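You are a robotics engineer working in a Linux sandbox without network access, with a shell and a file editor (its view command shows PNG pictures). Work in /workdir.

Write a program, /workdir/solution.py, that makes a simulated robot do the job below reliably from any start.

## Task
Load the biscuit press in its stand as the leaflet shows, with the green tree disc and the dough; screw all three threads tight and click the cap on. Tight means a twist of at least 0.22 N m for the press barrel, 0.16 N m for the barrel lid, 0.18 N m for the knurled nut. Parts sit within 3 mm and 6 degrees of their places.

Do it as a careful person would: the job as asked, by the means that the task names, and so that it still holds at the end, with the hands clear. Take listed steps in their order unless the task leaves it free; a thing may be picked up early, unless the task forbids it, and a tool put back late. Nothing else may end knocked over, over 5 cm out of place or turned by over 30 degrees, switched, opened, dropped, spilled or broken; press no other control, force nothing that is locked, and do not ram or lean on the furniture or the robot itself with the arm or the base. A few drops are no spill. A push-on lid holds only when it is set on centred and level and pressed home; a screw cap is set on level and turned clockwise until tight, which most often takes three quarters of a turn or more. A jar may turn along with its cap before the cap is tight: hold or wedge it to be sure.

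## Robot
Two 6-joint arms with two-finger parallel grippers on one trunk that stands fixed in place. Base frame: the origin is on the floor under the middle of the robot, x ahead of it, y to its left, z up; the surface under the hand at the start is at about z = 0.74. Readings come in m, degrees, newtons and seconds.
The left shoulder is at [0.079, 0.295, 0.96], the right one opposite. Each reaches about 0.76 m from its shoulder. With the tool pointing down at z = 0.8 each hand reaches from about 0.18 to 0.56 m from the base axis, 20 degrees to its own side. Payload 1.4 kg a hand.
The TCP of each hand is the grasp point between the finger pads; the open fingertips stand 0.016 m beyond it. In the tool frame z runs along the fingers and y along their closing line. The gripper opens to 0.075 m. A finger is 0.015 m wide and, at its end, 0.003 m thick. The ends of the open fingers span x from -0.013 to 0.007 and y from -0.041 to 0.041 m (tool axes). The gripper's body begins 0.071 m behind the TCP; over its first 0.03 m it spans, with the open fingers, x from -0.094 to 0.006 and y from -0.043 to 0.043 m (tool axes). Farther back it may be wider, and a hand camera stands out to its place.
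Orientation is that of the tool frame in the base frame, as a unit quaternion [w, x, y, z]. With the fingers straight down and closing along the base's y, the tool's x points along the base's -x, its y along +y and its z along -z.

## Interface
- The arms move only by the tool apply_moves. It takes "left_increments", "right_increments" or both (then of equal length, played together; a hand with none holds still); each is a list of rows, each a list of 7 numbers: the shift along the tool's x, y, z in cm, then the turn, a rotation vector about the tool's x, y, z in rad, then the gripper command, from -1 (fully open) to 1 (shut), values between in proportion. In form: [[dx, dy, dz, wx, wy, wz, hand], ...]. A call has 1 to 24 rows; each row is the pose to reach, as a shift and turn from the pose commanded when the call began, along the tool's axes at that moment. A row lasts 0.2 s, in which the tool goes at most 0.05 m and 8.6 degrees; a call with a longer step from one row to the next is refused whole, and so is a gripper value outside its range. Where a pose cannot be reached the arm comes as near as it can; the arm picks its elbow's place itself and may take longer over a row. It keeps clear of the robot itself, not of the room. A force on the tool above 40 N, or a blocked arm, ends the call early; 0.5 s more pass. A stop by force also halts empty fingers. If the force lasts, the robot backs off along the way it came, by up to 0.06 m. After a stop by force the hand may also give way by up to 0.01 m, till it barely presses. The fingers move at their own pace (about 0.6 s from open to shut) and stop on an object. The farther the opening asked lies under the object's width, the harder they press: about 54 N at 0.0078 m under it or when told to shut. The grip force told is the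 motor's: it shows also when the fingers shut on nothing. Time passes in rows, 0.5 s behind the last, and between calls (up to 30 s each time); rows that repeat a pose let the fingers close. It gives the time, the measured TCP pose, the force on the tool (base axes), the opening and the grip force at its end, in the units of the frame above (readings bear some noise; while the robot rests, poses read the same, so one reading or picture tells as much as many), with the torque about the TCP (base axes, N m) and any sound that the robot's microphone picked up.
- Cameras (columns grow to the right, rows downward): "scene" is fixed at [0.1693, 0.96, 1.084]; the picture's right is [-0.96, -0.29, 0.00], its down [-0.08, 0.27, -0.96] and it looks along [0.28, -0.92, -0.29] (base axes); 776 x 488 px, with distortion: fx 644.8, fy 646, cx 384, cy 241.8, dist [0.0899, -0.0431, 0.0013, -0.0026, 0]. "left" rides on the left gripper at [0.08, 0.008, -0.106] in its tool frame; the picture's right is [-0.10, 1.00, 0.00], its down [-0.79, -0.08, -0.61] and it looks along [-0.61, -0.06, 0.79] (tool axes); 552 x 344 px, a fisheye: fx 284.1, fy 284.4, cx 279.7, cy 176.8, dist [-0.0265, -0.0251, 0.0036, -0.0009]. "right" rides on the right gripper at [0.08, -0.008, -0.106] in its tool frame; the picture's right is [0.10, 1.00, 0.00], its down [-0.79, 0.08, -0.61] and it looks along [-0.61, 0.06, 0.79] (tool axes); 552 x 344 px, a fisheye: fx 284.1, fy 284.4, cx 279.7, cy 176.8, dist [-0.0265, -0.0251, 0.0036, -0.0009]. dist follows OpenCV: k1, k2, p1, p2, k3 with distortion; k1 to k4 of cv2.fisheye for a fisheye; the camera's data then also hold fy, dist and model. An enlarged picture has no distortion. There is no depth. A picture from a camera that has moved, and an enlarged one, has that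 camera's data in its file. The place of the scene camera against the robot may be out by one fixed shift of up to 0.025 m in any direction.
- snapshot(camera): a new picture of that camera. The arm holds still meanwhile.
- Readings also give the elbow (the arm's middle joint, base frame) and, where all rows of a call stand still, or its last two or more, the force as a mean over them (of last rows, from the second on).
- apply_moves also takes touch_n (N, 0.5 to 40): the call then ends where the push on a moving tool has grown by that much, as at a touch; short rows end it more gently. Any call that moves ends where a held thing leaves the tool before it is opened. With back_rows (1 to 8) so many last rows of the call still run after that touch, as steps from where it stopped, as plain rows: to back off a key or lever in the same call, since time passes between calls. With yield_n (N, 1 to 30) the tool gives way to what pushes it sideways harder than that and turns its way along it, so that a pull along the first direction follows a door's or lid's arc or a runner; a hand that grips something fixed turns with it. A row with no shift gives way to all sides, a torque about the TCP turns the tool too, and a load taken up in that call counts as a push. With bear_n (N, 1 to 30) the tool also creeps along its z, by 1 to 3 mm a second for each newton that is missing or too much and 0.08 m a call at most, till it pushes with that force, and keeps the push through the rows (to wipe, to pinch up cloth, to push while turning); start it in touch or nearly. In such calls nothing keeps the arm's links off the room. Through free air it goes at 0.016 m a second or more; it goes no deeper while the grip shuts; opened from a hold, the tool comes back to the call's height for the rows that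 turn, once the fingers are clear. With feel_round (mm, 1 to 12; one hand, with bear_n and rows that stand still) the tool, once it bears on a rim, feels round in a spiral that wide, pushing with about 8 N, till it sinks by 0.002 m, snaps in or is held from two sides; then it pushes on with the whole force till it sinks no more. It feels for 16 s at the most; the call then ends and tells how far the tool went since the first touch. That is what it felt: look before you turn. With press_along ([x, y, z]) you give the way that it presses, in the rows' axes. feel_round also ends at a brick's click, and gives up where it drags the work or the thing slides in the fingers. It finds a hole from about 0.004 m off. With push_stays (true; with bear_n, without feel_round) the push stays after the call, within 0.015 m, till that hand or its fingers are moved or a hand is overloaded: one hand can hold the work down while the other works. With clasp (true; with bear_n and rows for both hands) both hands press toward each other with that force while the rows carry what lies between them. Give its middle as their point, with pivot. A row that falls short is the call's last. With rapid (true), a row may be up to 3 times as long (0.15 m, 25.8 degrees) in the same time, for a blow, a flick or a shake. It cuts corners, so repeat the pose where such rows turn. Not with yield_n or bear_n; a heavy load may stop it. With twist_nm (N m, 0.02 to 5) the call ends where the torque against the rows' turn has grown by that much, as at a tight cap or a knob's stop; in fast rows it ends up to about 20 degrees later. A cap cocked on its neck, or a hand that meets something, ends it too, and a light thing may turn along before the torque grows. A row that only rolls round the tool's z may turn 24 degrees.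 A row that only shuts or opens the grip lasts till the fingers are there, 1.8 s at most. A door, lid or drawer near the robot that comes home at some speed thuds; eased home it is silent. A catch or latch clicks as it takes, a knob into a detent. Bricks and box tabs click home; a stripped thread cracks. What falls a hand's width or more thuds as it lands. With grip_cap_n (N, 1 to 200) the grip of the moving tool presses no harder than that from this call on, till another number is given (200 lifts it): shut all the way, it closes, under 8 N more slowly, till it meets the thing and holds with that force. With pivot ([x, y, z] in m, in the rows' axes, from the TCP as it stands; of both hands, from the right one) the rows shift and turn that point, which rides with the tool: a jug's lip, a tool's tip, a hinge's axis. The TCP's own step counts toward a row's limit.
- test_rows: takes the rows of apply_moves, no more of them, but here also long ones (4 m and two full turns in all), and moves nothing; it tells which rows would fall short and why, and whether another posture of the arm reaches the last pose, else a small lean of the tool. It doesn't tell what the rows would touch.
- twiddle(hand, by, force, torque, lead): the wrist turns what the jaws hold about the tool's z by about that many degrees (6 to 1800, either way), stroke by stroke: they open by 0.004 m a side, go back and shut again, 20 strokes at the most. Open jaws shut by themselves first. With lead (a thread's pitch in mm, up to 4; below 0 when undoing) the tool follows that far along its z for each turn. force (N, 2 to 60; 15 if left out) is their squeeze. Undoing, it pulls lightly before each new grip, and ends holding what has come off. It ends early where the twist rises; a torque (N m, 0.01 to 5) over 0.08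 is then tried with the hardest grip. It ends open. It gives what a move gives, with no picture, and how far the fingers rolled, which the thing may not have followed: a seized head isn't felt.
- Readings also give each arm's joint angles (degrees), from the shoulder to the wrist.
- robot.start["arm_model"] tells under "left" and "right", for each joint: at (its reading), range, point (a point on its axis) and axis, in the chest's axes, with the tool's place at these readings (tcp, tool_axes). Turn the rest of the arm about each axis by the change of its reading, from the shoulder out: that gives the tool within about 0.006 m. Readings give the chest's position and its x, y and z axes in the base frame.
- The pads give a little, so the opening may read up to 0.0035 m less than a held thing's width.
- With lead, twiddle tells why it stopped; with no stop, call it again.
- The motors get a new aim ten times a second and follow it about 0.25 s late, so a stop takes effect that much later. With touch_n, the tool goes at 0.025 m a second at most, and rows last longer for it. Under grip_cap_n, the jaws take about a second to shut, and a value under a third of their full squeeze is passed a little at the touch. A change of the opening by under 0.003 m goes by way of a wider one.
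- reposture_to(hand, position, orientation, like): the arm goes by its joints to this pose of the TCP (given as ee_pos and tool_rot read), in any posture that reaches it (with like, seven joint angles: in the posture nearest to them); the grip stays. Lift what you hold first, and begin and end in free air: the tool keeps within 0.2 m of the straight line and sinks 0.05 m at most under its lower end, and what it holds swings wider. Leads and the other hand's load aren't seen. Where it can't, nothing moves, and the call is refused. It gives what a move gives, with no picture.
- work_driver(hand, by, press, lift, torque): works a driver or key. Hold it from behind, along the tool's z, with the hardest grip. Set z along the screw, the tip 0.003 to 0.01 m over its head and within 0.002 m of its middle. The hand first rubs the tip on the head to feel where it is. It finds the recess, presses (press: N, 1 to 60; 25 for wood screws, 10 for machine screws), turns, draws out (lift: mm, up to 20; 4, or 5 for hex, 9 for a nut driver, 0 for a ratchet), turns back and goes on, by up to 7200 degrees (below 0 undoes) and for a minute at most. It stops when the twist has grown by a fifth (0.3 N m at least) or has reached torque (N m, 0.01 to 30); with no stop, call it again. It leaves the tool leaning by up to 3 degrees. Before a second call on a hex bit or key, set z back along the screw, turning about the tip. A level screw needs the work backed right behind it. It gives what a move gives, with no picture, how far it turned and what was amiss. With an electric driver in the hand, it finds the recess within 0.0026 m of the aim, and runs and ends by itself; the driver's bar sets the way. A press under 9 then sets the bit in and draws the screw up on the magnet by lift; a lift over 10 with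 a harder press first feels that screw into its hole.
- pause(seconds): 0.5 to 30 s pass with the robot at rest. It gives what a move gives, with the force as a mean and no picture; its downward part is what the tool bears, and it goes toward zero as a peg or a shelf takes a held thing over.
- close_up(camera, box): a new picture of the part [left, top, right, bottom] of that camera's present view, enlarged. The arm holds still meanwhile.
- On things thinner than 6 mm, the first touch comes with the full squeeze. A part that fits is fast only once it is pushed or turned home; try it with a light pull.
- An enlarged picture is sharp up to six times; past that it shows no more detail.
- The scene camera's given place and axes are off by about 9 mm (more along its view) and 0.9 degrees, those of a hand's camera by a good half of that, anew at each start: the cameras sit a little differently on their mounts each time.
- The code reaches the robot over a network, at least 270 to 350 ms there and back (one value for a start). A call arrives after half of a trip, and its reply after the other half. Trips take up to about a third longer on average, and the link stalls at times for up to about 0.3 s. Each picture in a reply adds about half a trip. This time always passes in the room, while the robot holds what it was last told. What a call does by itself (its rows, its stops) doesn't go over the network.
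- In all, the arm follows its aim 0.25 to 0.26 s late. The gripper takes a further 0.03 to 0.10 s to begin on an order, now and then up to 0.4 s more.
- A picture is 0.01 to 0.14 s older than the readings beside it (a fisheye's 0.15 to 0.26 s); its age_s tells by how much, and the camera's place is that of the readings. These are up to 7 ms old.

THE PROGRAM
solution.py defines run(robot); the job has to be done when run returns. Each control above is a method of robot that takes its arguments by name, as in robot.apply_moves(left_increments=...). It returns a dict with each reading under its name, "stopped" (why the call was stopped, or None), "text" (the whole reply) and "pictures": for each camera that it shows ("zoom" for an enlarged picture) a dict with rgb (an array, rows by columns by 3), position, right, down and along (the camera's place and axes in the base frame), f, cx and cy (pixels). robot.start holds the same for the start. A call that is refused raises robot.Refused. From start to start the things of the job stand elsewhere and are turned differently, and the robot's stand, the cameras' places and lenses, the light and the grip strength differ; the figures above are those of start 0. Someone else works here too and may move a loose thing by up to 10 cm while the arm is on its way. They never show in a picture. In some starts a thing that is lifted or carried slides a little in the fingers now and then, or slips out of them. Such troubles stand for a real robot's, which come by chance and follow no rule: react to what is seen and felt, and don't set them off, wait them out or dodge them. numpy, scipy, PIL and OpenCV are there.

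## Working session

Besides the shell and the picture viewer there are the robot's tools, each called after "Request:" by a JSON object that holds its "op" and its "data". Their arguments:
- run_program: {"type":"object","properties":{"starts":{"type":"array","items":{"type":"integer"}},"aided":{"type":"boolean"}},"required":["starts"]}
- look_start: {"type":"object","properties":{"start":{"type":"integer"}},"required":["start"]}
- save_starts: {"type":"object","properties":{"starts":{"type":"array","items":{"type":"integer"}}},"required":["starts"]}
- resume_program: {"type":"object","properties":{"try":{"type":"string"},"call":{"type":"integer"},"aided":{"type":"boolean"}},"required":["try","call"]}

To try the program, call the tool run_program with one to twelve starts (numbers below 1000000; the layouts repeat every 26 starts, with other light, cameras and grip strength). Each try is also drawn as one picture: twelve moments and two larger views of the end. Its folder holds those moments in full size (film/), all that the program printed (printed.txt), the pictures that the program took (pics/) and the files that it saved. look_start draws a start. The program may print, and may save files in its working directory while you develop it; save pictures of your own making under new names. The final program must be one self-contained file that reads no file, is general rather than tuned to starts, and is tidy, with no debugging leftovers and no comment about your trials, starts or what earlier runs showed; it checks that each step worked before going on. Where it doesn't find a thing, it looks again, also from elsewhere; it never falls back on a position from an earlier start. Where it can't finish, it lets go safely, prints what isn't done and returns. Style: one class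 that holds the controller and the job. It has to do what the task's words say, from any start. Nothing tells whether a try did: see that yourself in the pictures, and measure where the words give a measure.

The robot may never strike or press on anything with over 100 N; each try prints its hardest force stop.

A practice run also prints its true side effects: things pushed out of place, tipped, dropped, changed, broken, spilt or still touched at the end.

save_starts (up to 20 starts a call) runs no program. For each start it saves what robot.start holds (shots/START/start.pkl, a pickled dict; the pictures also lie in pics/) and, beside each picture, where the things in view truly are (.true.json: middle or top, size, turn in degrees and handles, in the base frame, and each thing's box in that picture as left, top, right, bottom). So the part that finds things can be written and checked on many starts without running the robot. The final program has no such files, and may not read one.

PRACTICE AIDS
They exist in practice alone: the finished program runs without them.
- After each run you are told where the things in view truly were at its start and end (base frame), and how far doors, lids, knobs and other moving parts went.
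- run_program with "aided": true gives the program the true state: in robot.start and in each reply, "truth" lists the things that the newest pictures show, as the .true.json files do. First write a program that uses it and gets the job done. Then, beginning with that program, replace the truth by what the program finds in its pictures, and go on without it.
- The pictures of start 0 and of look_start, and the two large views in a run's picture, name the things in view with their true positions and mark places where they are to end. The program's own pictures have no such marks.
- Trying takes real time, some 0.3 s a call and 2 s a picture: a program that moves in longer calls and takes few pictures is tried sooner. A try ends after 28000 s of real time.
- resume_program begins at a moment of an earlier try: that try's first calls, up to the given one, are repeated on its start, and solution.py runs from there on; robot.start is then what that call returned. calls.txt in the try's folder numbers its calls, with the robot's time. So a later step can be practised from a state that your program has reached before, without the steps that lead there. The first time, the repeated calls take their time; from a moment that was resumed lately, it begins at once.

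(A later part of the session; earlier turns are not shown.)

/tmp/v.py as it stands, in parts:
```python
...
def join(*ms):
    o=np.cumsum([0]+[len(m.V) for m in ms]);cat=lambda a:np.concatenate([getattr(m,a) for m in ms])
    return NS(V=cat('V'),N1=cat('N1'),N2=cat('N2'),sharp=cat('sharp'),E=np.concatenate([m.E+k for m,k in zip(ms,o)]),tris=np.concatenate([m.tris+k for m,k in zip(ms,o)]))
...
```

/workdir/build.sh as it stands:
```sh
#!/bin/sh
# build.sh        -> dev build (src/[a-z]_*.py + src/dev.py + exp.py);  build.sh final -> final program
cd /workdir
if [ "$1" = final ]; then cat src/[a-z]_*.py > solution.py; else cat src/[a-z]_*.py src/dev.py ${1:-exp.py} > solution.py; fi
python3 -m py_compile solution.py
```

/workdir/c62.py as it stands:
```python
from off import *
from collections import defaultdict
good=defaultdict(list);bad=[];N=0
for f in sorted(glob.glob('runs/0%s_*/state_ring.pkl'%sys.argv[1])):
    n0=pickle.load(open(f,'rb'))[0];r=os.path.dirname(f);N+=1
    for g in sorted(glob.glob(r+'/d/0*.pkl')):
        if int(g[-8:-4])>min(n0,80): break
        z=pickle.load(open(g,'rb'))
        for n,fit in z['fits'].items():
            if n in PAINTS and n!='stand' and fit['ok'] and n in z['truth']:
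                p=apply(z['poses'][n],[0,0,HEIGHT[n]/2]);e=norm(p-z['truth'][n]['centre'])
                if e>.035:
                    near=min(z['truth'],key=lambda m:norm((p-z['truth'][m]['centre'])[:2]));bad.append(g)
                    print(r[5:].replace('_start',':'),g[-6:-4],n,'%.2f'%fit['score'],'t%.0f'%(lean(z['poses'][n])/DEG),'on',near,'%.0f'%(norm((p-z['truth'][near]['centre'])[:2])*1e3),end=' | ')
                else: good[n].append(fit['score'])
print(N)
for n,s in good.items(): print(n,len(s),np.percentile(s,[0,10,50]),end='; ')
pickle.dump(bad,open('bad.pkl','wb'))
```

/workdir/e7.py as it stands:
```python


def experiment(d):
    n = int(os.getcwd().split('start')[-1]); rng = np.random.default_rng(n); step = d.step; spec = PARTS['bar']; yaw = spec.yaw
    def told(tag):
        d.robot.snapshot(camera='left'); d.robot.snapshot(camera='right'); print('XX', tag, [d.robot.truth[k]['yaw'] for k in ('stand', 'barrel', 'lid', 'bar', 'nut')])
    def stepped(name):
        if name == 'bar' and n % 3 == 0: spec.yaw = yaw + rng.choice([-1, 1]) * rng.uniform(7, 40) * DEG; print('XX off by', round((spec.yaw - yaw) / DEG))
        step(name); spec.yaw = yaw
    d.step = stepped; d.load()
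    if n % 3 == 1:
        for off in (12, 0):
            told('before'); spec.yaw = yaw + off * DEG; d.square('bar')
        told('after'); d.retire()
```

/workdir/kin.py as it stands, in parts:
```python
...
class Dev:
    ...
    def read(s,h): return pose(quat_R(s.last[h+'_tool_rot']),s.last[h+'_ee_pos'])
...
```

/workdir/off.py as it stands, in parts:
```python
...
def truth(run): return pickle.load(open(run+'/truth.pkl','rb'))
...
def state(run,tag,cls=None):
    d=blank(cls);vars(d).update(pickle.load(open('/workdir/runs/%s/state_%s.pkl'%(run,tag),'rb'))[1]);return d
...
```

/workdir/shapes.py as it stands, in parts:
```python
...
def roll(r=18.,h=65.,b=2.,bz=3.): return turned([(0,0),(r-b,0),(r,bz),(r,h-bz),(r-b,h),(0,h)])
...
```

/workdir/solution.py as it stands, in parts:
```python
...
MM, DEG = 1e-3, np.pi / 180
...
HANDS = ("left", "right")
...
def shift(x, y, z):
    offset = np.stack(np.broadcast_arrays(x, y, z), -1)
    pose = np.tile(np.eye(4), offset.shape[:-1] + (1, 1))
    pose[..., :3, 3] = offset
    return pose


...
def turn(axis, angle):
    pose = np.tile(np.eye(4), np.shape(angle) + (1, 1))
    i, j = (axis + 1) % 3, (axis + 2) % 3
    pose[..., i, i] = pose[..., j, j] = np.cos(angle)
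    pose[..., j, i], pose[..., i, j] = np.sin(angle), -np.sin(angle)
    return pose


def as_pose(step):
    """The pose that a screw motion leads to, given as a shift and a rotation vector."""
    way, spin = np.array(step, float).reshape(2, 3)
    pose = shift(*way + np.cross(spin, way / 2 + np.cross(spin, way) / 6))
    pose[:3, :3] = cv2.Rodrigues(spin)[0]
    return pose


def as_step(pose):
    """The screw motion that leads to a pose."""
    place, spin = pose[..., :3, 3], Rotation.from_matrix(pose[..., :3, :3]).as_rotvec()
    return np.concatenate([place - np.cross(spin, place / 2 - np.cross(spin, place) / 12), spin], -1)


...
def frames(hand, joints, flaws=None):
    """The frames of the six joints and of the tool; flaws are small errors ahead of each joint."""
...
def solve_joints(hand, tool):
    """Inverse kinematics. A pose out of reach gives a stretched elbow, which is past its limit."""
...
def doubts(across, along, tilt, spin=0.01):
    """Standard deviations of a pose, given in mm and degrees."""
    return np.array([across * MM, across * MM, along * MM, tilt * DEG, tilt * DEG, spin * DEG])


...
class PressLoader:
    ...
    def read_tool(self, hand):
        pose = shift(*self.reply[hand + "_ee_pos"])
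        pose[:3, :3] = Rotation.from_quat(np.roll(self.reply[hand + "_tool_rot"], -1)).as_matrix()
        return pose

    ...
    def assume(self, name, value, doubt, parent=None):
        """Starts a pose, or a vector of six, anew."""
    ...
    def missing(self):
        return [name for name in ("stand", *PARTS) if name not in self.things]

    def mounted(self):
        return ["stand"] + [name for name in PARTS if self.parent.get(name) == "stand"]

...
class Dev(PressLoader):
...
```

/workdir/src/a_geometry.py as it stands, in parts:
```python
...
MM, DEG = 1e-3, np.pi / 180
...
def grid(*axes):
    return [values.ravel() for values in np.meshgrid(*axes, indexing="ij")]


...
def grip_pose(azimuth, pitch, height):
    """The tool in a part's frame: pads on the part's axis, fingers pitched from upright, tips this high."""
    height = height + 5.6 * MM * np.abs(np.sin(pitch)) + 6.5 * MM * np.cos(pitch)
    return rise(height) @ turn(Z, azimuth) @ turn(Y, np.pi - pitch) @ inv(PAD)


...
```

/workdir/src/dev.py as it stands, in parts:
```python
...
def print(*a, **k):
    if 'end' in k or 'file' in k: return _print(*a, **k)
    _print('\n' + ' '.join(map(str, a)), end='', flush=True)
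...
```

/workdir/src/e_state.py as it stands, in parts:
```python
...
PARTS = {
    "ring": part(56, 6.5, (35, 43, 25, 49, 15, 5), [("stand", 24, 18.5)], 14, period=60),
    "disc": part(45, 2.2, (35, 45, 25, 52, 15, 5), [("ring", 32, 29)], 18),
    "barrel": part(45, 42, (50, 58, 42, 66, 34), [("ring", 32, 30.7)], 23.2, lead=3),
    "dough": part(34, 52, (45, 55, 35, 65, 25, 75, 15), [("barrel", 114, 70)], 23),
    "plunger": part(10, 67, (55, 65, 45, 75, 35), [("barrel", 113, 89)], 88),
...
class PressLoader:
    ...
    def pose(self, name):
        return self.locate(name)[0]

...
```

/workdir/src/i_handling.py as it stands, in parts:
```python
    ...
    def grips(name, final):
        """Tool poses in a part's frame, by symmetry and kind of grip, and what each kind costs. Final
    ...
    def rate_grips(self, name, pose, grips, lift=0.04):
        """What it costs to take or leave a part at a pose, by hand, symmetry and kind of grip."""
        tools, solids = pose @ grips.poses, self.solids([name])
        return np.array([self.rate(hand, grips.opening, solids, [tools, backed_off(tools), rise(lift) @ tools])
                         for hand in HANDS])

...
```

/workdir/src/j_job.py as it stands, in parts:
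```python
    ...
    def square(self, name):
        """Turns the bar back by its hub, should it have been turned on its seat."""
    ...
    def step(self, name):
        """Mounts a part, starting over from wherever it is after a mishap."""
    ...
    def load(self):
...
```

```bash
cd /workdir && export OMP_NUM_THREADS=1 OPENBLAS_NUM_THREADS=1 && sed -i 's/def stepped(name):/def stepped(_, name):/; s/d.step = stepped;/Dev.step = stepped;/' e7.py && ./build.sh e7.py && python3 c62.py 50 | head -1; for r in runs/050*; do grep -a "wide" $r/log.txt | sed -n '7,$p' | head -1 | tr -d '\n'; done; echo; cat > smoke.py <<'EOF'
"""smoke.py RUN TAG [n]: runs the dev build's experiment on a fake kinematic robot that sees all as expected"""
import sys,os,pickle,shutil
run,tag=sys.argv[1:3];w='/tmp/smoke_start%s'%(sys.argv[3:] or ['0'])[0];os.makedirs(w+'/d',exist_ok=True);os.chdir(w)
RESUME=(run,tag);exec(compile(open('/workdir/solution.py').read(),'/workdir/solution.py','exec'))
class Fake:
    Refused=KeyError;start={'time':5}
    def apply_moves(s,**k):
        r=dict(d.reply,text='',stopped=None)
        for h in HANDS:
            if h+'_increments' in k:
                rows=np.array(k[h+'_increments']);P=[shift(*x[:3]/100)@as_pose([0,0,0,*x[3:6]]) for x in rows]
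                for a,b in zip([np.eye(4)]+P,P): assert norm((b-a)[:3,3])<=.05 and norm(as_step(inv(a)@b)[3:])<8.6*DEG
                T=d.arms[h].command@P[-1];q=solve_joints(h,T);f=sys._getframe(3)
                if f.f_code.co_name=='drive': T=frames(h,f.f_locals['path'][-1])[6]
                else: T=d.read_tool(h)
                r[h+'_ee_pos']=list(T[:3,3]);r[h+'_tool_rot']=list(np.roll(Rotation.from_matrix(T[:3,:3]).as_quat(),1));w=(1-rows[-1,6])/2*.075
                g=f.f_back;r[h+'_ft_torque']=[0,0,.7*(g.f_code.co_name=='tighten')];r[h+'_force']=[0,0,0]
                if f.f_code.co_name=='set_jaws': r[h+'_grip_width']=max(w,g.f_locals.get('width',0))
                if g.f_code.co_name=='stroke' and g.f_locals['way']>g.f_locals['left']: r['stopped']='twist'
                if g.f_code.co_name=='click': r['text']='snap'
        return r
    def pause(s,**k): return d.reply
    snapshot=pause
Dev.snap=lambda s,h,*a:Record(hand=h);Dev.observe=lambda s,*a:True;Dev.match=lambda s,*a:Record(score=s.random.random())
def scan(s,*a,**k):
    for n in s.missing(): s.assume(n,s.value[n],doubts(1,1,1))
Dev.scan=scan;Dev.survey=lambda s:None
def best(s,name,places,doubt,shots):
    s.n_=getattr(s,'n_',0)+(name=='bar');s.assume(name,places[0]@turn(Z,.3*(1<s.n_<5)),doubt,'stand')
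Dev.assume_best=best;_step=Dev.step;Dev.step=lambda s,n:n in s.mounted() or _step(s,n)
d=Dev(Fake());d.likely=getattr(d,'likely',d.bare);experiment(d)
EOF
timeout 500 python3 smoke.py 049_start220 bar 3 2>&1 | grep -av "turn\|twist\|^$" | cut -c1-120 | tail -32
```

```text
   #65 wide right   #70 wide right   #68 wide right   #63 wide right   #62 wide right   #64 wide right   #62 wide right   #62 wide right   #69 wide right   #59 wide right   #65 wide right   #66 wide right
XX off by 15
== checkpoint bar call 397 time 760.7 real 0
   #398 apply_moves  
   #399 apply_moves  
DRAG bar right cost 9.6 pitch 60 elbow 49 at [ 755.32 -304.89  739.99] way [-65.78  23.94]
   #400 apply_moves  
   #401 apply_moves  
   #402 apply_moves  
   #403 apply_moves  
Stopped: . Not done: bar, nut, cap.
   #404 apply_moves  
The hands could not be cleared: .Traceback (most recent call last):
  File "/workdir/c62.py", line 5, in <module>
    n0=pickle.load(open(f,'rb'))[0];r=os.path.dirname(f);N+=1
       ~~~~~~~~~~~^^^^^^^^^^^^^^
EOFError: Ran out of input
```

```bash
cd /workdir && export OMP_NUM_THREADS=1 OPENBLAS_NUM_THREADS=1 && sed -i 's/sys._getframe(3)/sys._getframe(4)/; s/text=.., */text="time:",/' smoke.py && sed -i "s/n0=pickle.load(open(f,'rb'))\[0\]/n0=pickle.load(open(f,'rb'))[0] if os.path.getsize(f) else 80/" c62.py && python3 c62.py 50 | head -1; timeout 500 python3 smoke.py 049_start220 bar 3 2>&1 | grep -av "turn\|twist\|^$" | cut -c1-100 | tail -32
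```

```text
XX off by 15
== checkpoint bar call 397 time 760.7 real 0
DRAG bar right cost 9.6 pitch 60 elbow 49 at [ 755.32 -304.89  739.99] way [-65.78  23.94] s0.0
PICK bar right cost 10.8 pitch 51 at [ 689.54 -280.95  739.99] tilt 0 VIA [0.35 0.08] s0.0
   width 0.0378 0.1
PICK bar left cost 3.5 pitch 48 at [346.  82. 740.] tilt 0  s0.0
   width 0.0378 0.1
== checkpoint bar_held call 436 time 760.7 real 13 s0.0 s0.0 s0.0 s0.0 s0.0 s0.0 s0.0 s0.0
LOWER bar plunger True [ 0.4  1.2 77. ] true [ 227. -351.] [1.1 1.9 0. ] lean 0.0 grip [-0.1  0.   0
LOWER bar lid True [ 0.6  1.1 21. ] true [ 227. -351.] [0.7 1.4 0. ] lean 0.0 grip [-0.1  0.   0.1 -
>> bar foot [  0.   -0.  118.3] lean 0.0 yaw 105.8 stand [527.2  47. ] 35.0 TRUE [ 227.  -351.    -0
== checkpoint nut call 466 time 760.7 real 14
PICK nut right cost 2.5 pitch 48 at [ 686.2  -214.69  739.98] tilt 0  s0.0
   width 0.032 0.1
== checkpoint nut_held call 475 time 760.7 real 14 s0.0 s0.0 s0.0 s0.0 s0.0 s0.0 s0.0 s0.0 s0.0 s0.0
LOWER nut plunger True [ 0.6 -1.  77. ] true [ 158. -261.] [ 1.2 -1.7  0. ] lean 0.0 grip [-0.   0. 
LOWER nut lid True [ 0.9 -1.1  8.7] true [ 158. -261.] [ 0.9 -1.2  0. ] lean 0.0 grip [-0.   0.   0.
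>> bar foot [  0.   -0.  118.3] lean 0.0 yaw 108.2 stand [527.2  47. ] 35.0 TRUE [ 227.  -351.    -0
DOES NOT SIT s0.0
>> bar foot [  0.   -0.  118.3] lean 0.0 yaw 91.0 stand [527.2  47. ] 35.0 TRUE [ 227.  -351.    -0.
Stopped: the nut does not come tight. Not done: nut, cap.Traceback (most recent call last):
  File "/workdir/c62.py", line 5, in <module>
    n0=pickle.load(open(f,'rb'))[0] if os.path.getsize(f) else 80;r=os.path.dirname(f);N+=1
       ~~~~~~~~~~~^^^^^^^^^^^^^^
EOFError: Ran out of input
```

```bash
cd /workdir && export OMP_NUM_THREADS=1 OPENBLAS_NUM_THREADS=1 && sed -i "s/g=f.f_back;/g=f.f_back;g=g.f_back if g.f_code.co_name=='drive' else g;/" smoke.py && sed -i "s/n0=pickle.load(open(f,'rb'))\[0\] if os.path.getsize(f) else 80/n0=66/" c62.py && python3 c62.py 50 | head -1; timeout 500 python3 smoke.py 049_start220 nut 4 2>&1 | grep -av "turn\|twist\|^$\|LOWER\|width" | cut -c1-80 | tail -9
```

```text
12
>> cap foot [  0.   0. 211.] lean 0.0 yaw 0.0 stand [524.4  45.3] 35.2 TRUE [-12
The press is loaded, its three threads are tight and the cap has clicked on.
XX before [35.0, 97.0, -58.0, -55.0, 110.0]
>> bar foot [  0.    0.  118.3] lean 0.0 yaw 120.2 stand [524.4  45.3] 35.2 TRUE
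DOES NOT SIT
The bar is not seen to point the right way.
XX before [35.0, 97.0, -58.0, -55.0, 110.0]
>> bar foot [  0.    0.  118.3] lean 0.0 yaw 91.0 stand [524.4  45.3] 35.2 TRUE 
XX after [35.0, 97.0, -58.0, -55.0, 110.0]
```

```bash
cd /workdir && export OMP_NUM_THREADS=1 OPENBLAS_NUM_THREADS=1 && cat > q.py <<'EOF'
from off import *
seen={}
for f in sorted(glob.glob('runs/04[5-9]_*/state_cap.pkl')): seen[int(f.split('start')[1].split('/')[0])%26]=f.split('/')[1]
az,p=grid(np.radians([0,-12,12,-24,24,-34,34]),np.radians([48,40,33,60,75]))
G=Record(poses=turn(Z,np.array([0,np.pi]))[:,None]@grip_pose(az,p,2.5*MM),opening=.055)
az,p=grid(np.radians(range(0,360,15)),np.radians([0,15,30,45,60]))
E=Record(poses=turn(Z,np.array([0,np.pi]))[:,None]@shift(.047,0,0)@grip_pose(az,p,10*MM),opening=.0)
for L,r in sorted(seen.items()):
    d=state(r,'cap');o=[]
    for g in (d.grips('bar',True),G,E):
        o.append(''.join('x' if (d.rate_grips('bar',d.pose('bar')@turn(Z,a*DEG),g,0)+d.rate_grips('bar',d.pose('bar'),g,0)).min()<np.inf else '.' for a in (-60,-45,-30,-20,-10,10,20,30,45,60)))
    print(L,*o)
EOF
python3 q.py
```

```text
0 xxxxxxxxxx xxxxxxxxxx xxxxxxxxxx
3 xxxxxxxxxx xxxxxxxxxx xxxxxxxxxx
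5 xxxxxxxxxx xxxxxxxxxx xxxxxxxxxx
6 xxxxxxxxxx xxxxxxxxxx xxxxxxxxxx
7 xxxxxxxxxx xxxxxxxxxx xxxxxxxxxx
8 xxxxxxxxxx xxxxxxxxxx xxxxxxxxxx
9 xxxxxxxxxx xxxxxxxxxx xxxxxxxxxx
10 xxxxxxxxxx xxxxxxxxxx xxxxxxxxxx
11 xxxxxxxxxx xxxxxxxxxx xxxxxxxxxx
12 xxxxxxxxxx xxxxxxxxxx xxxxxxxxxx
14 xxxxxxxxxx xxxxxxxxxx xxxxxxxxxx
15 xxxxxxxxxx xxxxxxxxxx xxxxxxxxxx
17 xxxxxxxxxx xxxxxxxxxx xxxxxxxxxx
18 xxxxxxxxxx xxxxxxxxxx xxxxxxxxxx
19 xxxxxxxxxx xxxxxxxxxx xxxxxxxxxx
20 xxxxxxxxxx xxxxxxxxxx xxxxxxxxxx
21 xxxxxxxxxx xxxxxxxxxx xxxxxxxxxx
22 xxxxxxxxxx xxxxxxxxxx xxxxxxxxxx
24 ..xxxxxxxx xxxxxxxxxx xxxxxxxxxx
25 xxxxxxxxxx xxxxxxxxxx xxxxxxxxxx
```

```bash
cd /workdir && export OMP_NUM_THREADS=1 OPENBLAS_NUM_THREADS=1 && cat > e7.py <<'EOF'


def experiment(d):
    n = int(os.getcwd().split('start')[-1]); rng = np.random.default_rng(n); step = d.step; spec = PARTS['bar']; yaw = spec.yaw
    def told(tag):
        d.robot.snapshot(camera='left'); d.robot.snapshot(camera='right'); print('XX', tag, [d.robot.truth[k]['yaw'] for k in ('stand', 'barrel', 'lid', 'bar', 'nut')])
    def stepped(_, name):
        if name == 'bar' and n % 3 == 0: spec.yaw = yaw + rng.choice([-1, 1]) * rng.uniform(7, 40) * DEG; print('XX off by', round((spec.yaw - yaw) / DEG))
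        step(name); spec.yaw = yaw
        if name == 'nut' and n % 3 == 1:
            for off in (12, 0):
                told('before'); spec.yaw = yaw + off * DEG; d.square('bar')
            told('after')
    Dev.step = stepped; d.load()
EOF
./build.sh e7.py; timeout 500 python3 smoke.py 049_start220 nut 4 2>&1 | grep -av "turn\|twist\|^$\|LOWER\|width" | cut -c1-60 | tail -12
```

```text
DOES NOT SIT s0.0
>> bar foot [  0.    0.  118.3] lean 0.0 yaw 103.0 stand [52
XX before [35.0, 97.0, -58.0, -55.0, 110.0]
>> bar foot [  0.    0.  118.3] lean 0.0 yaw 91.0 stand [524
XX after [35.0, 97.0, -58.0, -55.0, 110.0]
== checkpoint cap call 624 time 956.5 real 2
PICK cap left cost 0.6 pitch 45 at [ 403.43 -153.08  740.01]
== checkpoint cap_held call 635 time 956.5 real 2 s0.0 s0.0 
   #657 apply_moves snap 
   #658 apply_moves snap 
>> cap foot [  0.   0. 211.] lean 0.0 yaw 0.0 stand [524.4  
The press is loaded, its three threads are tight and the cap
```

Request:
{"op": "run_program", "data": {"starts": [221,224,246,272,211,219,222,210,229,231,238,209], "aided": true}}

```text
start 221: the program ran to its end; ended at 1351 s after 647 calls; force stops 0; side effects: none; picture: runs/051_start221/film.png
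truly, at the start (base frame, m): filling stand middle [0.426, 0.029, 0.752], turned -6.0 degrees; disc ring middle [0.584, 0.007, 0.749], turned -159.0 degrees; tree disc middle [0.475, 0.257, 0.76], turned -99.0 degrees; chilled dough roll middle [0.276, 0.268, 0.772], turned -7.0 degrees; press plunger middle [0.648, -0.122, 0.807], turned -86.0 degrees; finger bar middle [0.454, -0.299, 0.744], turned 175.0 degrees; press barrel middle [0.577, 0.272, 0.785], turned 103.0 degrees; barrel lid middle [0.314, 0.187, 0.757], turned -139.0 degrees; knurled nut middle [0.398, -0.177, 0.746], turned -139.0 degrees; push cap middle [0.622, -0.207, 0.753], turned -147.0 degrees; heart disc middle [0.462, 0.18, 0.76], turned -99.0 degrees; disc rest middle [0.475, 0.257, 0.749], turned -99.0 degrees; star disc middle [0.487, 0.333, 0.76], turned -99.0 degrees; dough coaster middle [0.35, 0.425, 0.743], turned -90.0 degrees
truly, at the end (base frame, m): filling stand middle [0.426, 0.029, 0.752], turned -6.0 degrees; disc ring middle [0.426, 0.029, 0.763], turned 172.0 degrees; tree disc middle [0.426, 0.029, 0.76], turned -159.0 degrees; chilled dough roll middle [0.425, 0.03, 0.795], turned -34.0 degrees; press plunger middle [0.426, 0.03, 0.895], turned -64.0 degrees; finger bar middle [0.427, 0.03, 0.863], turned -95.0 degrees; press barrel middle [0.426, 0.029, 0.808], turned -128.0 degrees; barrel lid middle [0.426, 0.029, 0.861], turned 25.0 degrees; knurled nut middle [0.426, 0.029, 0.873], turned -111.0 degrees; push cap middle [0.426, 0.03, 0.964], turned -113.0 degrees; dough coaster middle [0.35, 0.425, 0.743], turned -90.0 degrees; star disc middle [0.487, 0.333, 0.76], turned -99.0 degrees; disc rest middle [0.475, 0.256, 0.749], turned -99.0 degrees; heart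 disc middle [0.462, 0.18, 0.76], turned -99.0 degrees
calls 647 pics 155 real 1440 in calls 1251

start 224: the program ran to its end; ended at 1261 s after 590 calls; force stops 0; side effects: none; picture: runs/051_start224/film.png
truly, at the start (base frame, m): filling stand middle [0.4, 0.029, 0.752], turned 47.0 degrees; disc ring middle [0.277, 0.241, 0.749], turned -178.0 degrees; tree disc middle [0.508, 0.319, 0.76], turned -90.0 degrees; chilled dough roll middle [0.387, 0.514, 0.772], turned -31.0 degrees; press plunger middle [0.596, 0.135, 0.807], turned 140.0 degrees; finger bar middle [0.603, 0.057, 0.744], turned 173.0 degrees; press barrel middle [0.399, 0.221, 0.785], turned -138.0 degrees; barrel lid middle [0.358, -0.134, 0.757], turned 65.0 degrees; knurled nut middle [0.472, -0.269, 0.746], turned 114.0 degrees; push cap middle [0.562, -0.273, 0.753], turned 79.0 degrees; heart disc middle [0.508, 0.241, 0.76], turned -90.0 degrees; disc rest middle [0.508, 0.319, 0.749], turned -90.0 degrees; dough coaster middle [0.35, 0.425, 0.743], turned -90.0 degrees; star disc middle [0.508, 0.397, 0.76], turned -90.0 degrees
truly, at the end (base frame, m): filling stand middle [0.399, 0.03, 0.752], turned 46.0 degrees; disc ring middle [0.399, 0.03, 0.763], turned 164.0 degrees; tree disc middle [0.4, 0.029, 0.76], turned -109.0 degrees; chilled dough roll middle [0.4, 0.031, 0.795], turned -108.0 degrees; press plunger middle [0.399, 0.03, 0.895], turned 111.0 degrees; finger bar middle [0.4, 0.03, 0.863], turned 134.0 degrees; press barrel middle [0.399, 0.03, 0.808], turned 16.0 degrees; barrel lid middle [0.399, 0.03, 0.861], turned -111.0 degrees; knurled nut middle [0.399, 0.03, 0.873], turned 134.0 degrees; push cap middle [0.399, 0.03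, 0.964], turned 125.0 degrees; dough coaster middle [0.35, 0.425, 0.743], turned -90.0 degrees; star disc middle [0.508, 0.397, 0.76], turned -90.0 degrees; disc rest middle [0.508, 0.319, 0.749], turned -90.0 degrees; heart disc middle [0.508, 0.241, 0.76], turned -90.0 degrees
calls 590 pics 144 real 1339 in calls 1174

start 246: the program ran to its end; ended at 1911 s after 844 calls; force stops 0; side effects: none; picture: runs/051_start246/film.png
truly, at the start (base frame, m): filling stand middle [0.527, 0.046, 0.752], turned 35.0 degrees; disc ring middle [0.242, 0.108, 0.749], turned -139.0 degrees; tree disc middle [0.338, 0.245, 0.76], turned -38.0 degrees; chilled dough roll middle [0.36, -0.041, 0.772], turned 122.0 degrees; press plunger middle [0.519, -0.13, 0.807], turned 11.0 degrees; finger bar middle [0.754, -0.304, 0.744], turned 64.0 degrees; press barrel middle [0.5, 0.213, 0.785], turned -54.0 degrees; barrel lid middle [0.529, -0.243, 0.757], turned 101.0 degrees; knurled nut middle [0.685, -0.214, 0.746], turned 110.0 degrees; push cap middle [0.406, -0.152, 0.753], turned -76.0 degrees; heart disc middle [0.4, 0.197, 0.76], turned -38.0 degrees; disc rest middle [0.338, 0.245, 0.749], turned -38.0 degrees; star disc middle [0.277, 0.294, 0.76], turned -38.0 degrees; dough coaster middle [0.159, 0.194, 0.743], turned -45.0 degrees; biscuit press leaflet middle [0.643, 0.32, 0.873], turned -48.0 degrees
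truly, at the end (base frame, m): filling stand middle [0.527, 0.047, 0.752], turned 35.0 degrees; disc ring middle [0.527, 0.047, 0.763], turned 152.0 degrees; chilled dough roll middle [0.526, 0.046, 0.795], turned 143.0 degrees; press plunger middle [0.527, 0.047, 0.895], turned 23.0 degrees; finger bar middle [0.527, 0.047, 0.863], turned 124.0 degrees; press barrel middle [0.527, 0.047, 0.808], turned 96.0 degrees; barrel lid middle [0.527, 0.047, 0.861], turned -58.0 degrees; knurled nut middle [0.527, 0.047, 0.873], turned 122.0 degrees; push cap middle [0.527, 0.047, 0.964], turned -50.0 degrees; star disc middle [0.277, 0.294, 0.76], turned -38.0 degrees; disc rest middle [0.338, 0.245, 0.749], turned -38.0 degrees; heart disc middle [0.4, 0.197, 0.76], turned -38.0 degrees; dough coaster middle [0.159, 0.194, 0.743], turned -45.0 degrees; biscuit press leaflet middle [0.643, 0.32, 0.873], turned -48.0 degrees
calls 844 pics 192 real 1985 in calls 1584

start 272: the program ran to its end; ended at 1757 s after 760 calls; force stops 0; side effects: none; picture: runs/051_start272/film.png
truly, at the start (base frame, m): filling stand middle [0.527, 0.046, 0.752], turned 35.0 degrees; disc ring middle [0.242, 0.108, 0.749], turned -139.0 degrees; tree disc middle [0.338, 0.245, 0.76], turned -38.0 degrees; chilled dough roll middle [0.36, -0.041, 0.772], turned 122.0 degrees; press plunger middle [0.519, -0.13, 0.807], turned 11.0 degrees; finger bar middle [0.754, -0.304, 0.744], turned 64.0 degrees; press barrel middle [0.5, 0.213, 0.785], turned -54.0 degrees; barrel lid middle [0.529, -0.243, 0.757], turned 101.0 degrees; knurled nut middle [0.685, -0.214, 0.746], turned 110.0 degrees; push cap middle [0.406, -0.152, 0.753], turned -76.0 degrees; heart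 disc middle [0.4, 0.197, 0.76], turned -38.0 degrees; disc rest middle [0.338, 0.245, 0.749], turned -38.0 degrees; star disc middle [0.277, 0.294, 0.76], turned -38.0 degrees; dough coaster middle [0.159, 0.194, 0.743], turned -45.0 degrees; biscuit press leaflet middle [0.643, 0.32, 0.873], turned -48.0 degrees
truly, at the end (base frame, m): filling stand middle [0.527, 0.047, 0.752], turned 35.0 degrees; disc ring middle [0.527, 0.047, 0.763], turned 153.0 degrees; chilled dough roll middle [0.527, 0.046, 0.795], turned 122.0 degrees; press plunger middle [0.527, 0.047, 0.895], turned 23.0 degrees; finger bar middle [0.527, 0.047, 0.863], turned 125.0 degrees; press barrel middle [0.527, 0.047, 0.808], turned 97.0 degrees; barrel lid middle [0.527, 0.047, 0.861], turned -58.0 degrees; knurled nut middle [0.527, 0.047, 0.873], turned 121.0 degrees; push cap middle [0.527, 0.047, 0.964], turned -51.0 degrees; star disc middle [0.277, 0.294, 0.76], turned -38.0 degrees; disc rest middle [0.338, 0.245, 0.749], turned -38.0 degrees; heart disc middle [0.4, 0.197, 0.76], turned -38.0 degrees; dough coaster middle [0.159, 0.194, 0.743], turned -45.0 degrees; biscuit press leaflet middle [0.643, 0.32, 0.873], turned -48.0 degrees
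calls 760 pics 179 real 1838 in calls 1482

start 211: the program ran to its end; ended at 1515 s after 672 calls; force stops 0; side effects: none; picture: runs/051_start211/film.png
truly, at the start (base frame, m): filling stand middle [0.465, -0.032, 0.752], turned -90.0 degrees; disc ring middle [0.43, 0.133, 0.749], turned 175.0 degrees; tree disc middle [0.563, 0.214, 0.76], turned -89.0 degrees; chilled dough roll middle [0.459, 0.359, 0.778], turned 121.0 degrees; press plunger middle [0.619, -0.2, 0.807], turned 54.0 degrees; finger bar middle [0.384, -0.364, 0.744], turned 69.0 degrees; press barrel middle [0.636, 0.019, 0.785], turned 100.0 degrees; barrel lid middle [0.33, -0.235, 0.757], turned 68.0 degrees; knurled nut middle [0.493, -0.169, 0.746], turned -54.0 degrees; push cap middle [0.633, -0.297, 0.753], turned -157.0 degrees; dough coaster middle [0.451, 0.322, 0.743], turned -71.0 degrees; star disc middle [0.563, 0.292, 0.76], turned -89.0 degrees; heart disc middle [0.564, 0.136, 0.76], turned -89.0 degrees
truly, at the end (base frame, m): filling stand middle [0.465, -0.031, 0.752], turned -91.0 degrees; disc ring middle [0.465, -0.031, 0.763], turned 147.0 degrees; tree disc middle [0.465, -0.031, 0.76], turned -104.0 degrees; chilled dough roll middle [0.464, -0.032, 0.795], turned 69.0 degrees; press plunger middle [0.466, -0.032, 0.895], turned 76.0 degrees; finger bar middle [0.466, -0.031, 0.863], turned 2.0 degrees; press barrel middle [0.465, -0.031, 0.808], turned -105.0 degrees; barrel lid middle [0.465, -0.031, 0.861], turned -86.0 degrees; knurled nut middle [0.465, -0.031, 0.873], turned -69.0 degrees; push cap middle [0.466, -0.032, 0.964], turned -128.0 degrees; dough coaster middle [0.451, 0.322, 0.743], turned -71.0 degrees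; star disc middle [0.563, 0.292, 0.76], turned -89.0 degrees; disc rest middle [0.563, 0.214, 0.749], turned -89.0 degrees
calls 672 pics 173 real 1824 in calls 1350

start 219: the program ran to its end; ended at 1364 s after 641 calls; force stops 0; side effects: none; picture: runs/051_start219/film.png
truly, at the start (base frame, m): filling stand middle [0.444, 0.018, 0.752], turned 90.0 degrees; disc ring middle [0.371, -0.129, 0.749], turned -175.0 degrees; tree disc middle [0.574, 0.254, 0.76], turned -101.0 degrees; chilled dough roll middle [0.426, 0.222, 0.772], turned -67.0 degrees; press plunger middle [0.558, -0.206, 0.807], turned -179.0 degrees; finger bar middle [0.405, -0.352, 0.744], turned 136.0 degrees; press barrel middle [0.334, 0.204, 0.785], turned 127.0 degrees; barrel lid middle [0.283, 0.073, 0.757], turned -37.0 degrees; knurled nut middle [0.293, -0.205, 0.746], turned 46.0 degrees; push cap middle [0.586, -0.03, 0.753], turned -93.0 degrees; dough coaster middle [0.35, 0.375, 0.743], turned -90.0 degrees; heart disc middle [0.559, 0.178, 0.76], turned -101.0 degrees; disc rest middle [0.574, 0.254, 0.749], turned -101.0 degrees; star disc middle [0.59, 0.331, 0.76], turned -101.0 degrees
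truly, at the end (base frame, m): filling stand middle [0.443, 0.017, 0.752], turned 89.0 degrees; disc ring middle [0.443, 0.017, 0.763], turned -154.0 degrees; chilled dough roll middle [0.442, 0.017, 0.795], turned -78.0 degrees; press plunger middle [0.443, 0.017, 0.895], turned -150.0 degrees; finger bar middle [0.444, 0.017, 0.863], turned 179.0 degrees; press barrel middle [0.443, 0.017, 0.808], turned -77.0 degrees; barrel lid middle [0.443, 0.017, 0.861], turned 108.0 degrees; knurled nut middle [0.443, 0.017, 0.873], turned 69.0 degrees; push cap middle [0.443, 0.017, 0.964], turned -84.0 degrees; dough coaster middle [0.35, 0.375, 0.743], turned -90.0 degrees; star disc middle [0.59, 0.331, 0.76], turned -101.0 degrees; disc rest middle [0.574, 0.254, 0.749], turned -101.0 degrees; heart disc middle [0.559, 0.178, 0.76], turned -101.0 degrees
calls 641 pics 160 real 1524 in calls 1250

start 222: the program ran to its end; ended at 1563 s after 692 calls; force stops 0; side effects: none; picture: runs/051_start222/film.png
truly, at the start (base frame, m): filling stand middle [0.423, 0.158, 0.752], turned 80.0 degrees; disc ring middle [0.503, 0.326, 0.749], turned 36.0 degrees; tree disc middle [0.72, 0.36, 0.76], turned -93.0 degrees; chilled dough roll middle [0.362, 0.535, 0.772], turned -143.0 degrees; press plunger middle [0.453, -0.046, 0.807], turned -81.0 degrees; finger bar middle [0.486, -0.232, 0.744], turned -175.0 degrees; press barrel middle [0.653, 0.169, 0.785], turned -143.0 degrees; barrel lid middle [0.554, 0.19, 0.757], turned -159.0 degrees; knurled nut middle [0.368, -0.099, 0.746], turned 75.0 degrees; push cap middle [0.546, -0.037, 0.753], turned 178.0 degrees; dough coaster middle [0.45, 0.475, 0.743], turned -90.0 degrees
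truly, at the end (base frame, m): filling stand middle [0.422, 0.159, 0.752], turned 79.0 degrees; disc ring middle [0.422, 0.159, 0.763], turned 17.0 degrees; tree disc middle [0.423, 0.159, 0.76], turned -150.0 degrees; chilled dough roll middle [0.421, 0.158, 0.795], turned 153.0 degrees; press plunger middle [0.422, 0.159, 0.895], turned -62.0 degrees; finger bar middle [0.423, 0.159, 0.863], turned 169.0 degrees; press barrel middle [0.422, 0.159, 0.808], turned 13.0 degrees; barrel lid middle [0.422, 0.159, 0.861], turned 41.0 degrees; knurled nut middle [0.422, 0.159, 0.873], turned 78.0 degrees; push cap middle [0.422, 0.159, 0.964], turned -157.0 degrees; dough coaster middle [0.45, 0.475, 0.743], turned -90.0 degrees
calls 692 pics 176 real 1741 in calls 1361

start 210: the program ran to its end; ended at 1494 s after 717 calls; force stops 0; side effects: none; picture: runs/051_start210/film.png
truly, at the start (base frame, m): filling stand middle [0.559, -0.082, 0.752], turned 12.0 degrees; disc ring middle [0.291, 0.077, 0.749], turned 6.0 degrees; tree disc middle [0.565, 0.187, 0.76], turned -95.0 degrees; chilled dough roll middle [0.283, 0.298, 0.778], turned -143.0 degrees; press plunger middle [0.594, -0.222, 0.807], turned -138.0 degrees; finger bar middle [0.38, 0.0, 0.744], turned -10.0 degrees; press barrel middle [0.452, 0.214, 0.785], turned -92.0 degrees; barrel lid middle [0.36, -0.142, 0.757], turned 153.0 degrees; knurled nut middle [0.387, -0.389, 0.746], turned 168.0 degrees; push cap middle [0.453, -0.213, 0.753], turned -80.0 degrees; dough coaster middle [0.322, 0.298, 0.743], turned -74.0 degrees; heart disc middle [0.558, 0.109, 0.76], turned -95.0 degrees; disc rest middle [0.565, 0.187, 0.749], turned -95.0 degrees; star disc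 middle [0.572, 0.265, 0.76], turned -95.0 degrees
truly, at the end (base frame, m): filling stand middle [0.559, -0.082, 0.752], turned 11.0 degrees; disc ring middle [0.559, -0.082, 0.763], turned -51.0 degrees; tree disc middle [0.56, -0.082, 0.76], turned -79.0 degrees; chilled dough roll middle [0.561, -0.083, 0.795], turned 169.0 degrees; press plunger middle [0.56, -0.082, 0.895], turned -118.0 degrees; finger bar middle [0.56, -0.083, 0.863], turned 101.0 degrees; press barrel middle [0.559, -0.082, 0.808], turned 46.0 degrees; barrel lid middle [0.559, -0.082, 0.861], turned -8.0 degrees; knurled nut middle [0.559, -0.082, 0.873], turned -128.0 degrees; push cap middle [0.56, -0.082, 0.964], turned -69.0 degrees; dough coaster middle [0.322, 0.298, 0.743], turned -74.0 degrees; star disc middle [0.572, 0.265, 0.76], turned -95.0 degrees; disc rest middle [0.565, 0.187, 0.749], turned -95.0 degrees
calls 717 pics 197 real 1784 in calls 1450

start 229: the program ran to its end; ended at 1654 s after 728 calls; force stops 0; side effects: none; picture: runs/051_start229/film.png
truly, at the start (base frame, m): filling stand middle [0.6, -0.064, 0.752], turned -97.0 degrees; disc ring middle [0.343, 0.071, 0.749], turned 178.0 degrees; tree disc middle [0.501, 0.171, 0.76], turned -94.0 degrees; chilled dough roll middle [0.656, 0.157, 0.772], turned 101.0 degrees; press plunger middle [0.323, -0.109, 0.807], turned 69.0 degrees; finger bar middle [0.518, -0.356, 0.744], turned 7.0 degrees; press barrel middle [0.362, 0.372, 0.785], turned 113.0 degrees; barrel lid middle [0.472, -0.009, 0.757], turned 4.0 degrees; knurled nut middle [0.352, -0.448, 0.746], turned 9.0 degrees; push cap middle [0.626, -0.343, 0.753], turned 124.0 degrees; dough coaster middle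 [0.4, 0.275, 0.743], turned -90.0 degrees; star disc middle [0.506, 0.249, 0.76], turned -94.0 degrees; heart disc middle [0.495, 0.093, 0.76], turned -94.0 degrees; disc rest middle [0.501, 0.171, 0.749], turned -94.0 degrees
truly, at the end (base frame, m): filling stand middle [0.6, -0.064, 0.752], turned -98.0 degrees; disc ring middle [0.6, -0.064, 0.763], turned 140.0 degrees; chilled dough roll middle [0.602, -0.065, 0.795], turned 79.0 degrees; press plunger middle [0.599, -0.064, 0.895], turned 88.0 degrees; finger bar middle [0.6, -0.064, 0.863], turned -5.0 degrees; press barrel middle [0.6, -0.064, 0.808], turned -169.0 degrees; barrel lid middle [0.6, -0.064, 0.861], turned 165.0 degrees; knurled nut middle [0.6, -0.064, 0.873], turned 68.0 degrees; push cap middle [0.599, -0.064, 0.964], turned 145.0 degrees; dough coaster middle [0.4, 0.275, 0.743], turned -90.0 degrees; star disc middle [0.506, 0.249, 0.76], turned -94.0 degrees; disc rest middle [0.501, 0.171, 0.749], turned -94.0 degrees
calls 728 pics 174 real 1876 in calls 1414

start 231: the program ran to its end; ended at 1573 s after 694 calls; force stops 0; side effects: none; picture: runs/051_start231/film.png
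truly, at the start (base frame, m): filling stand middle [0.387, 0.12, 0.752], turned 7.0 degrees; disc ring middle [0.22, 0.244, 0.749], turned -165.0 degrees; tree disc middle [0.41, 0.347, 0.76], turned -101.0 degrees; chilled dough roll middle [0.316, 0.297, 0.758], turned 39.0 degrees; press plunger middle [0.468, -0.233, 0.807], turned -20.0 degrees; finger bar middle [0.388, -0.061, 0.744], turned 70.0 degrees; press barrel middle [0.316, 0.237, 0.785], turned 2.0 degrees; barrel lid middle [0.257, 0.051, 0.757], turned -92.0 degrees; knurled nut middle [0.587, -0.227, 0.746], turned -133.0 degrees; push cap middle [0.228, -0.088, 0.753], turned 142.0 degrees; heart disc middle [0.395, 0.271, 0.76], turned -101.0 degrees; disc rest middle [0.41, 0.347, 0.749], turned -101.0 degrees; star disc middle [0.425, 0.424, 0.76], turned -101.0 degrees; dough coaster middle [0.258, 0.38, 0.743], turned -113.0 degrees; biscuit press leaflet middle [0.66, 0.213, 0.873], turned -99.0 degrees
truly, at the end (base frame, m): filling stand middle [0.387, 0.119, 0.752], turned 6.0 degrees; disc ring middle [0.387, 0.119, 0.763], turned -116.0 degrees; chilled dough roll middle [0.385, 0.119, 0.795], turned -65.0 degrees; press plunger middle [0.387, 0.12, 0.895], turned 24.0 degrees; finger bar middle [0.387, 0.119, 0.863], turned 62.0 degrees; press barrel middle [0.387, 0.119, 0.808], turned 150.0 degrees; barrel lid middle [0.387, 0.119, 0.861], turned 142.0 degrees; knurled nut middle [0.387, 0.119, 0.873], turned -97.0 degrees; push cap middle [0.387, 0.12, 0.964], turned -102.0 degrees; dough coaster middle [0.258, 0.38, 0.743], turned -113.0 degrees; heart disc middle [0.395, 0.271, 0.76], turned -101.0 degrees; star disc middle [0.425, 0.424, 0.76], turned -101.0 degrees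; disc rest middle [0.41, 0.347, 0.749], turned -101.0 degrees; biscuit press leaflet middle [0.66, 0.213, 0.873], turned -99.0 degrees
calls 694 pics 170 real 1837 in calls 1460

start 238: the program ran to its end; ended at 1656 s after 728 calls; force stops 0; side effects: none; picture: runs/051_start238/film.png
truly, at the start (base frame, m): filling stand middle [0.499, 0.074, 0.752], turned 48.0 degrees; disc ring middle [0.251, -0.029, 0.749], turned 4.0 degrees; tree disc middle [0.281, 0.238, 0.76], turned -32.0 degrees; chilled dough roll middle [0.272, 0.086, 0.772], turned -119.0 degrees; press plunger middle [0.473, -0.075, 0.807], turned 147.0 degrees; finger bar middle [0.596, -0.271, 0.744], turned 131.0 degrees; press barrel middle [0.502, 0.24, 0.785], turned -72.0 degrees; barrel lid middle [0.595, -0.111, 0.757], turned -161.0 degrees; knurled nut middle [0.693, -0.012, 0.746], turned -111.0 degrees; push cap middle [0.755, -0.137, 0.753], turned -9.0 degrees; heart disc middle [0.347, 0.196, 0.76], turned -32.0 degrees; disc rest middle [0.281, 0.238, 0.749], turned -32.0 degrees; star disc middle [0.216, 0.28, 0.76], turned -32.0 degrees; dough coaster middle [0.159, 0.194, 0.743], turned -45.0 degrees
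truly, at the end (base frame, m): filling stand middle [0.499, 0.074, 0.752], turned 48.0 degrees; disc ring middle [0.499, 0.074, 0.763], turned -75.0 degrees; tree disc middle [0.499, 0.075, 0.76], turned -60.0 degrees; chilled dough roll middle [0.497, 0.074, 0.795], turned -152.0 degrees; press plunger middle [0.499, 0.075, 0.895], turned 161.0 degrees; finger bar middle [0.499, 0.075, 0.863], turned 141.0 degrees; press barrel middle [0.499, 0.074, 0.808], turned -12.0 degrees; barrel lid middle [0.499, 0.074, 0.861], turned 37.0 degrees; knurled nut middle [0.499, 0.074, 0.873], turned -99.0 degrees; push cap middle [0.499, 0.075, 0.964], turned 3.0 degrees; star disc middle [0.215, 0.28, 0.76], turned -32.0 degrees; disc rest middle [0.281, 0.238, 0.749], turned -32.0 degrees; heart disc middle [0.347, 0.196, 0.76], turned -32.0 degrees; dough coaster middle [0.159, 0.194, 0.743], turned -45.0 degrees
calls 728 pics 174 real 1963 in calls 1463

start 209: the program ran to its end; ended at 1414 s after 659 calls; force stops 0; side effects: none; picture: runs/051_start209/film.png
truly, at the start (base frame, m): filling stand middle [0.392, 0.04, 0.752], turned 68.0 degrees; disc ring middle [0.661, 0.14, 0.749], turned -2.0 degrees; tree disc middle [0.57, 0.311, 0.76], turned -96.0 degrees; chilled dough roll middle [0.353, 0.415, 0.758], turned -146.0 degrees; press plunger middle [0.47, -0.084, 0.807], turned -177.0 degrees; finger bar middle [0.642, 0.017, 0.744], turned 114.0 degrees; press barrel middle [0.546, 0.138, 0.785], turned 150.0 degrees; barrel lid middle [0.546, 0.01, 0.757], turned 119.0 degrees; knurled nut middle [0.49, -0.38, 0.746], turned 164.0 degrees; push cap middle [0.548, -0.153, 0.753], turned -25.0 degrees; dough coaster middle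 [0.413, 0.333, 0.743], turned -124.0 degrees; heart disc middle [0.562, 0.234, 0.76], turned -96.0 degrees; disc rest middle [0.57, 0.311, 0.749], turned -96.0 degrees; star disc middle [0.577, 0.389, 0.76], turned -96.0 degrees
truly, at the end (base frame, m): filling stand middle [0.392, 0.041, 0.752], turned 67.0 degrees; disc ring middle [0.392, 0.041, 0.763], turned 5.0 degrees; tree disc middle [0.392, 0.041, 0.76], turned -177.0 degrees; chilled dough roll middle [0.391, 0.042, 0.795], turned -135.0 degrees; press plunger middle [0.391, 0.041, 0.895], turned -168.0 degrees; finger bar middle [0.392, 0.041, 0.863], turned 154.0 degrees; press barrel middle [0.392, 0.041, 0.808], turned -67.0 degrees; barrel lid middle [0.392, 0.041, 0.861], turned -66.0 degrees; knurled nut middle [0.392, 0.041, 0.873], turned 171.0 degrees; push cap middle [0.391, 0.041, 0.964], turned -2.0 degrees; dough coaster middle [0.413, 0.333, 0.743], turned -124.0 degrees; star disc middle [0.577, 0.389, 0.76], turned -96.0 degrees; disc rest middle [0.57, 0.311, 0.749], turned -96.0 degrees; heart disc middle [0.562, 0.234, 0.76], turned -96.0 degrees
calls 659 pics 169 real 1627 in calls 1381
```

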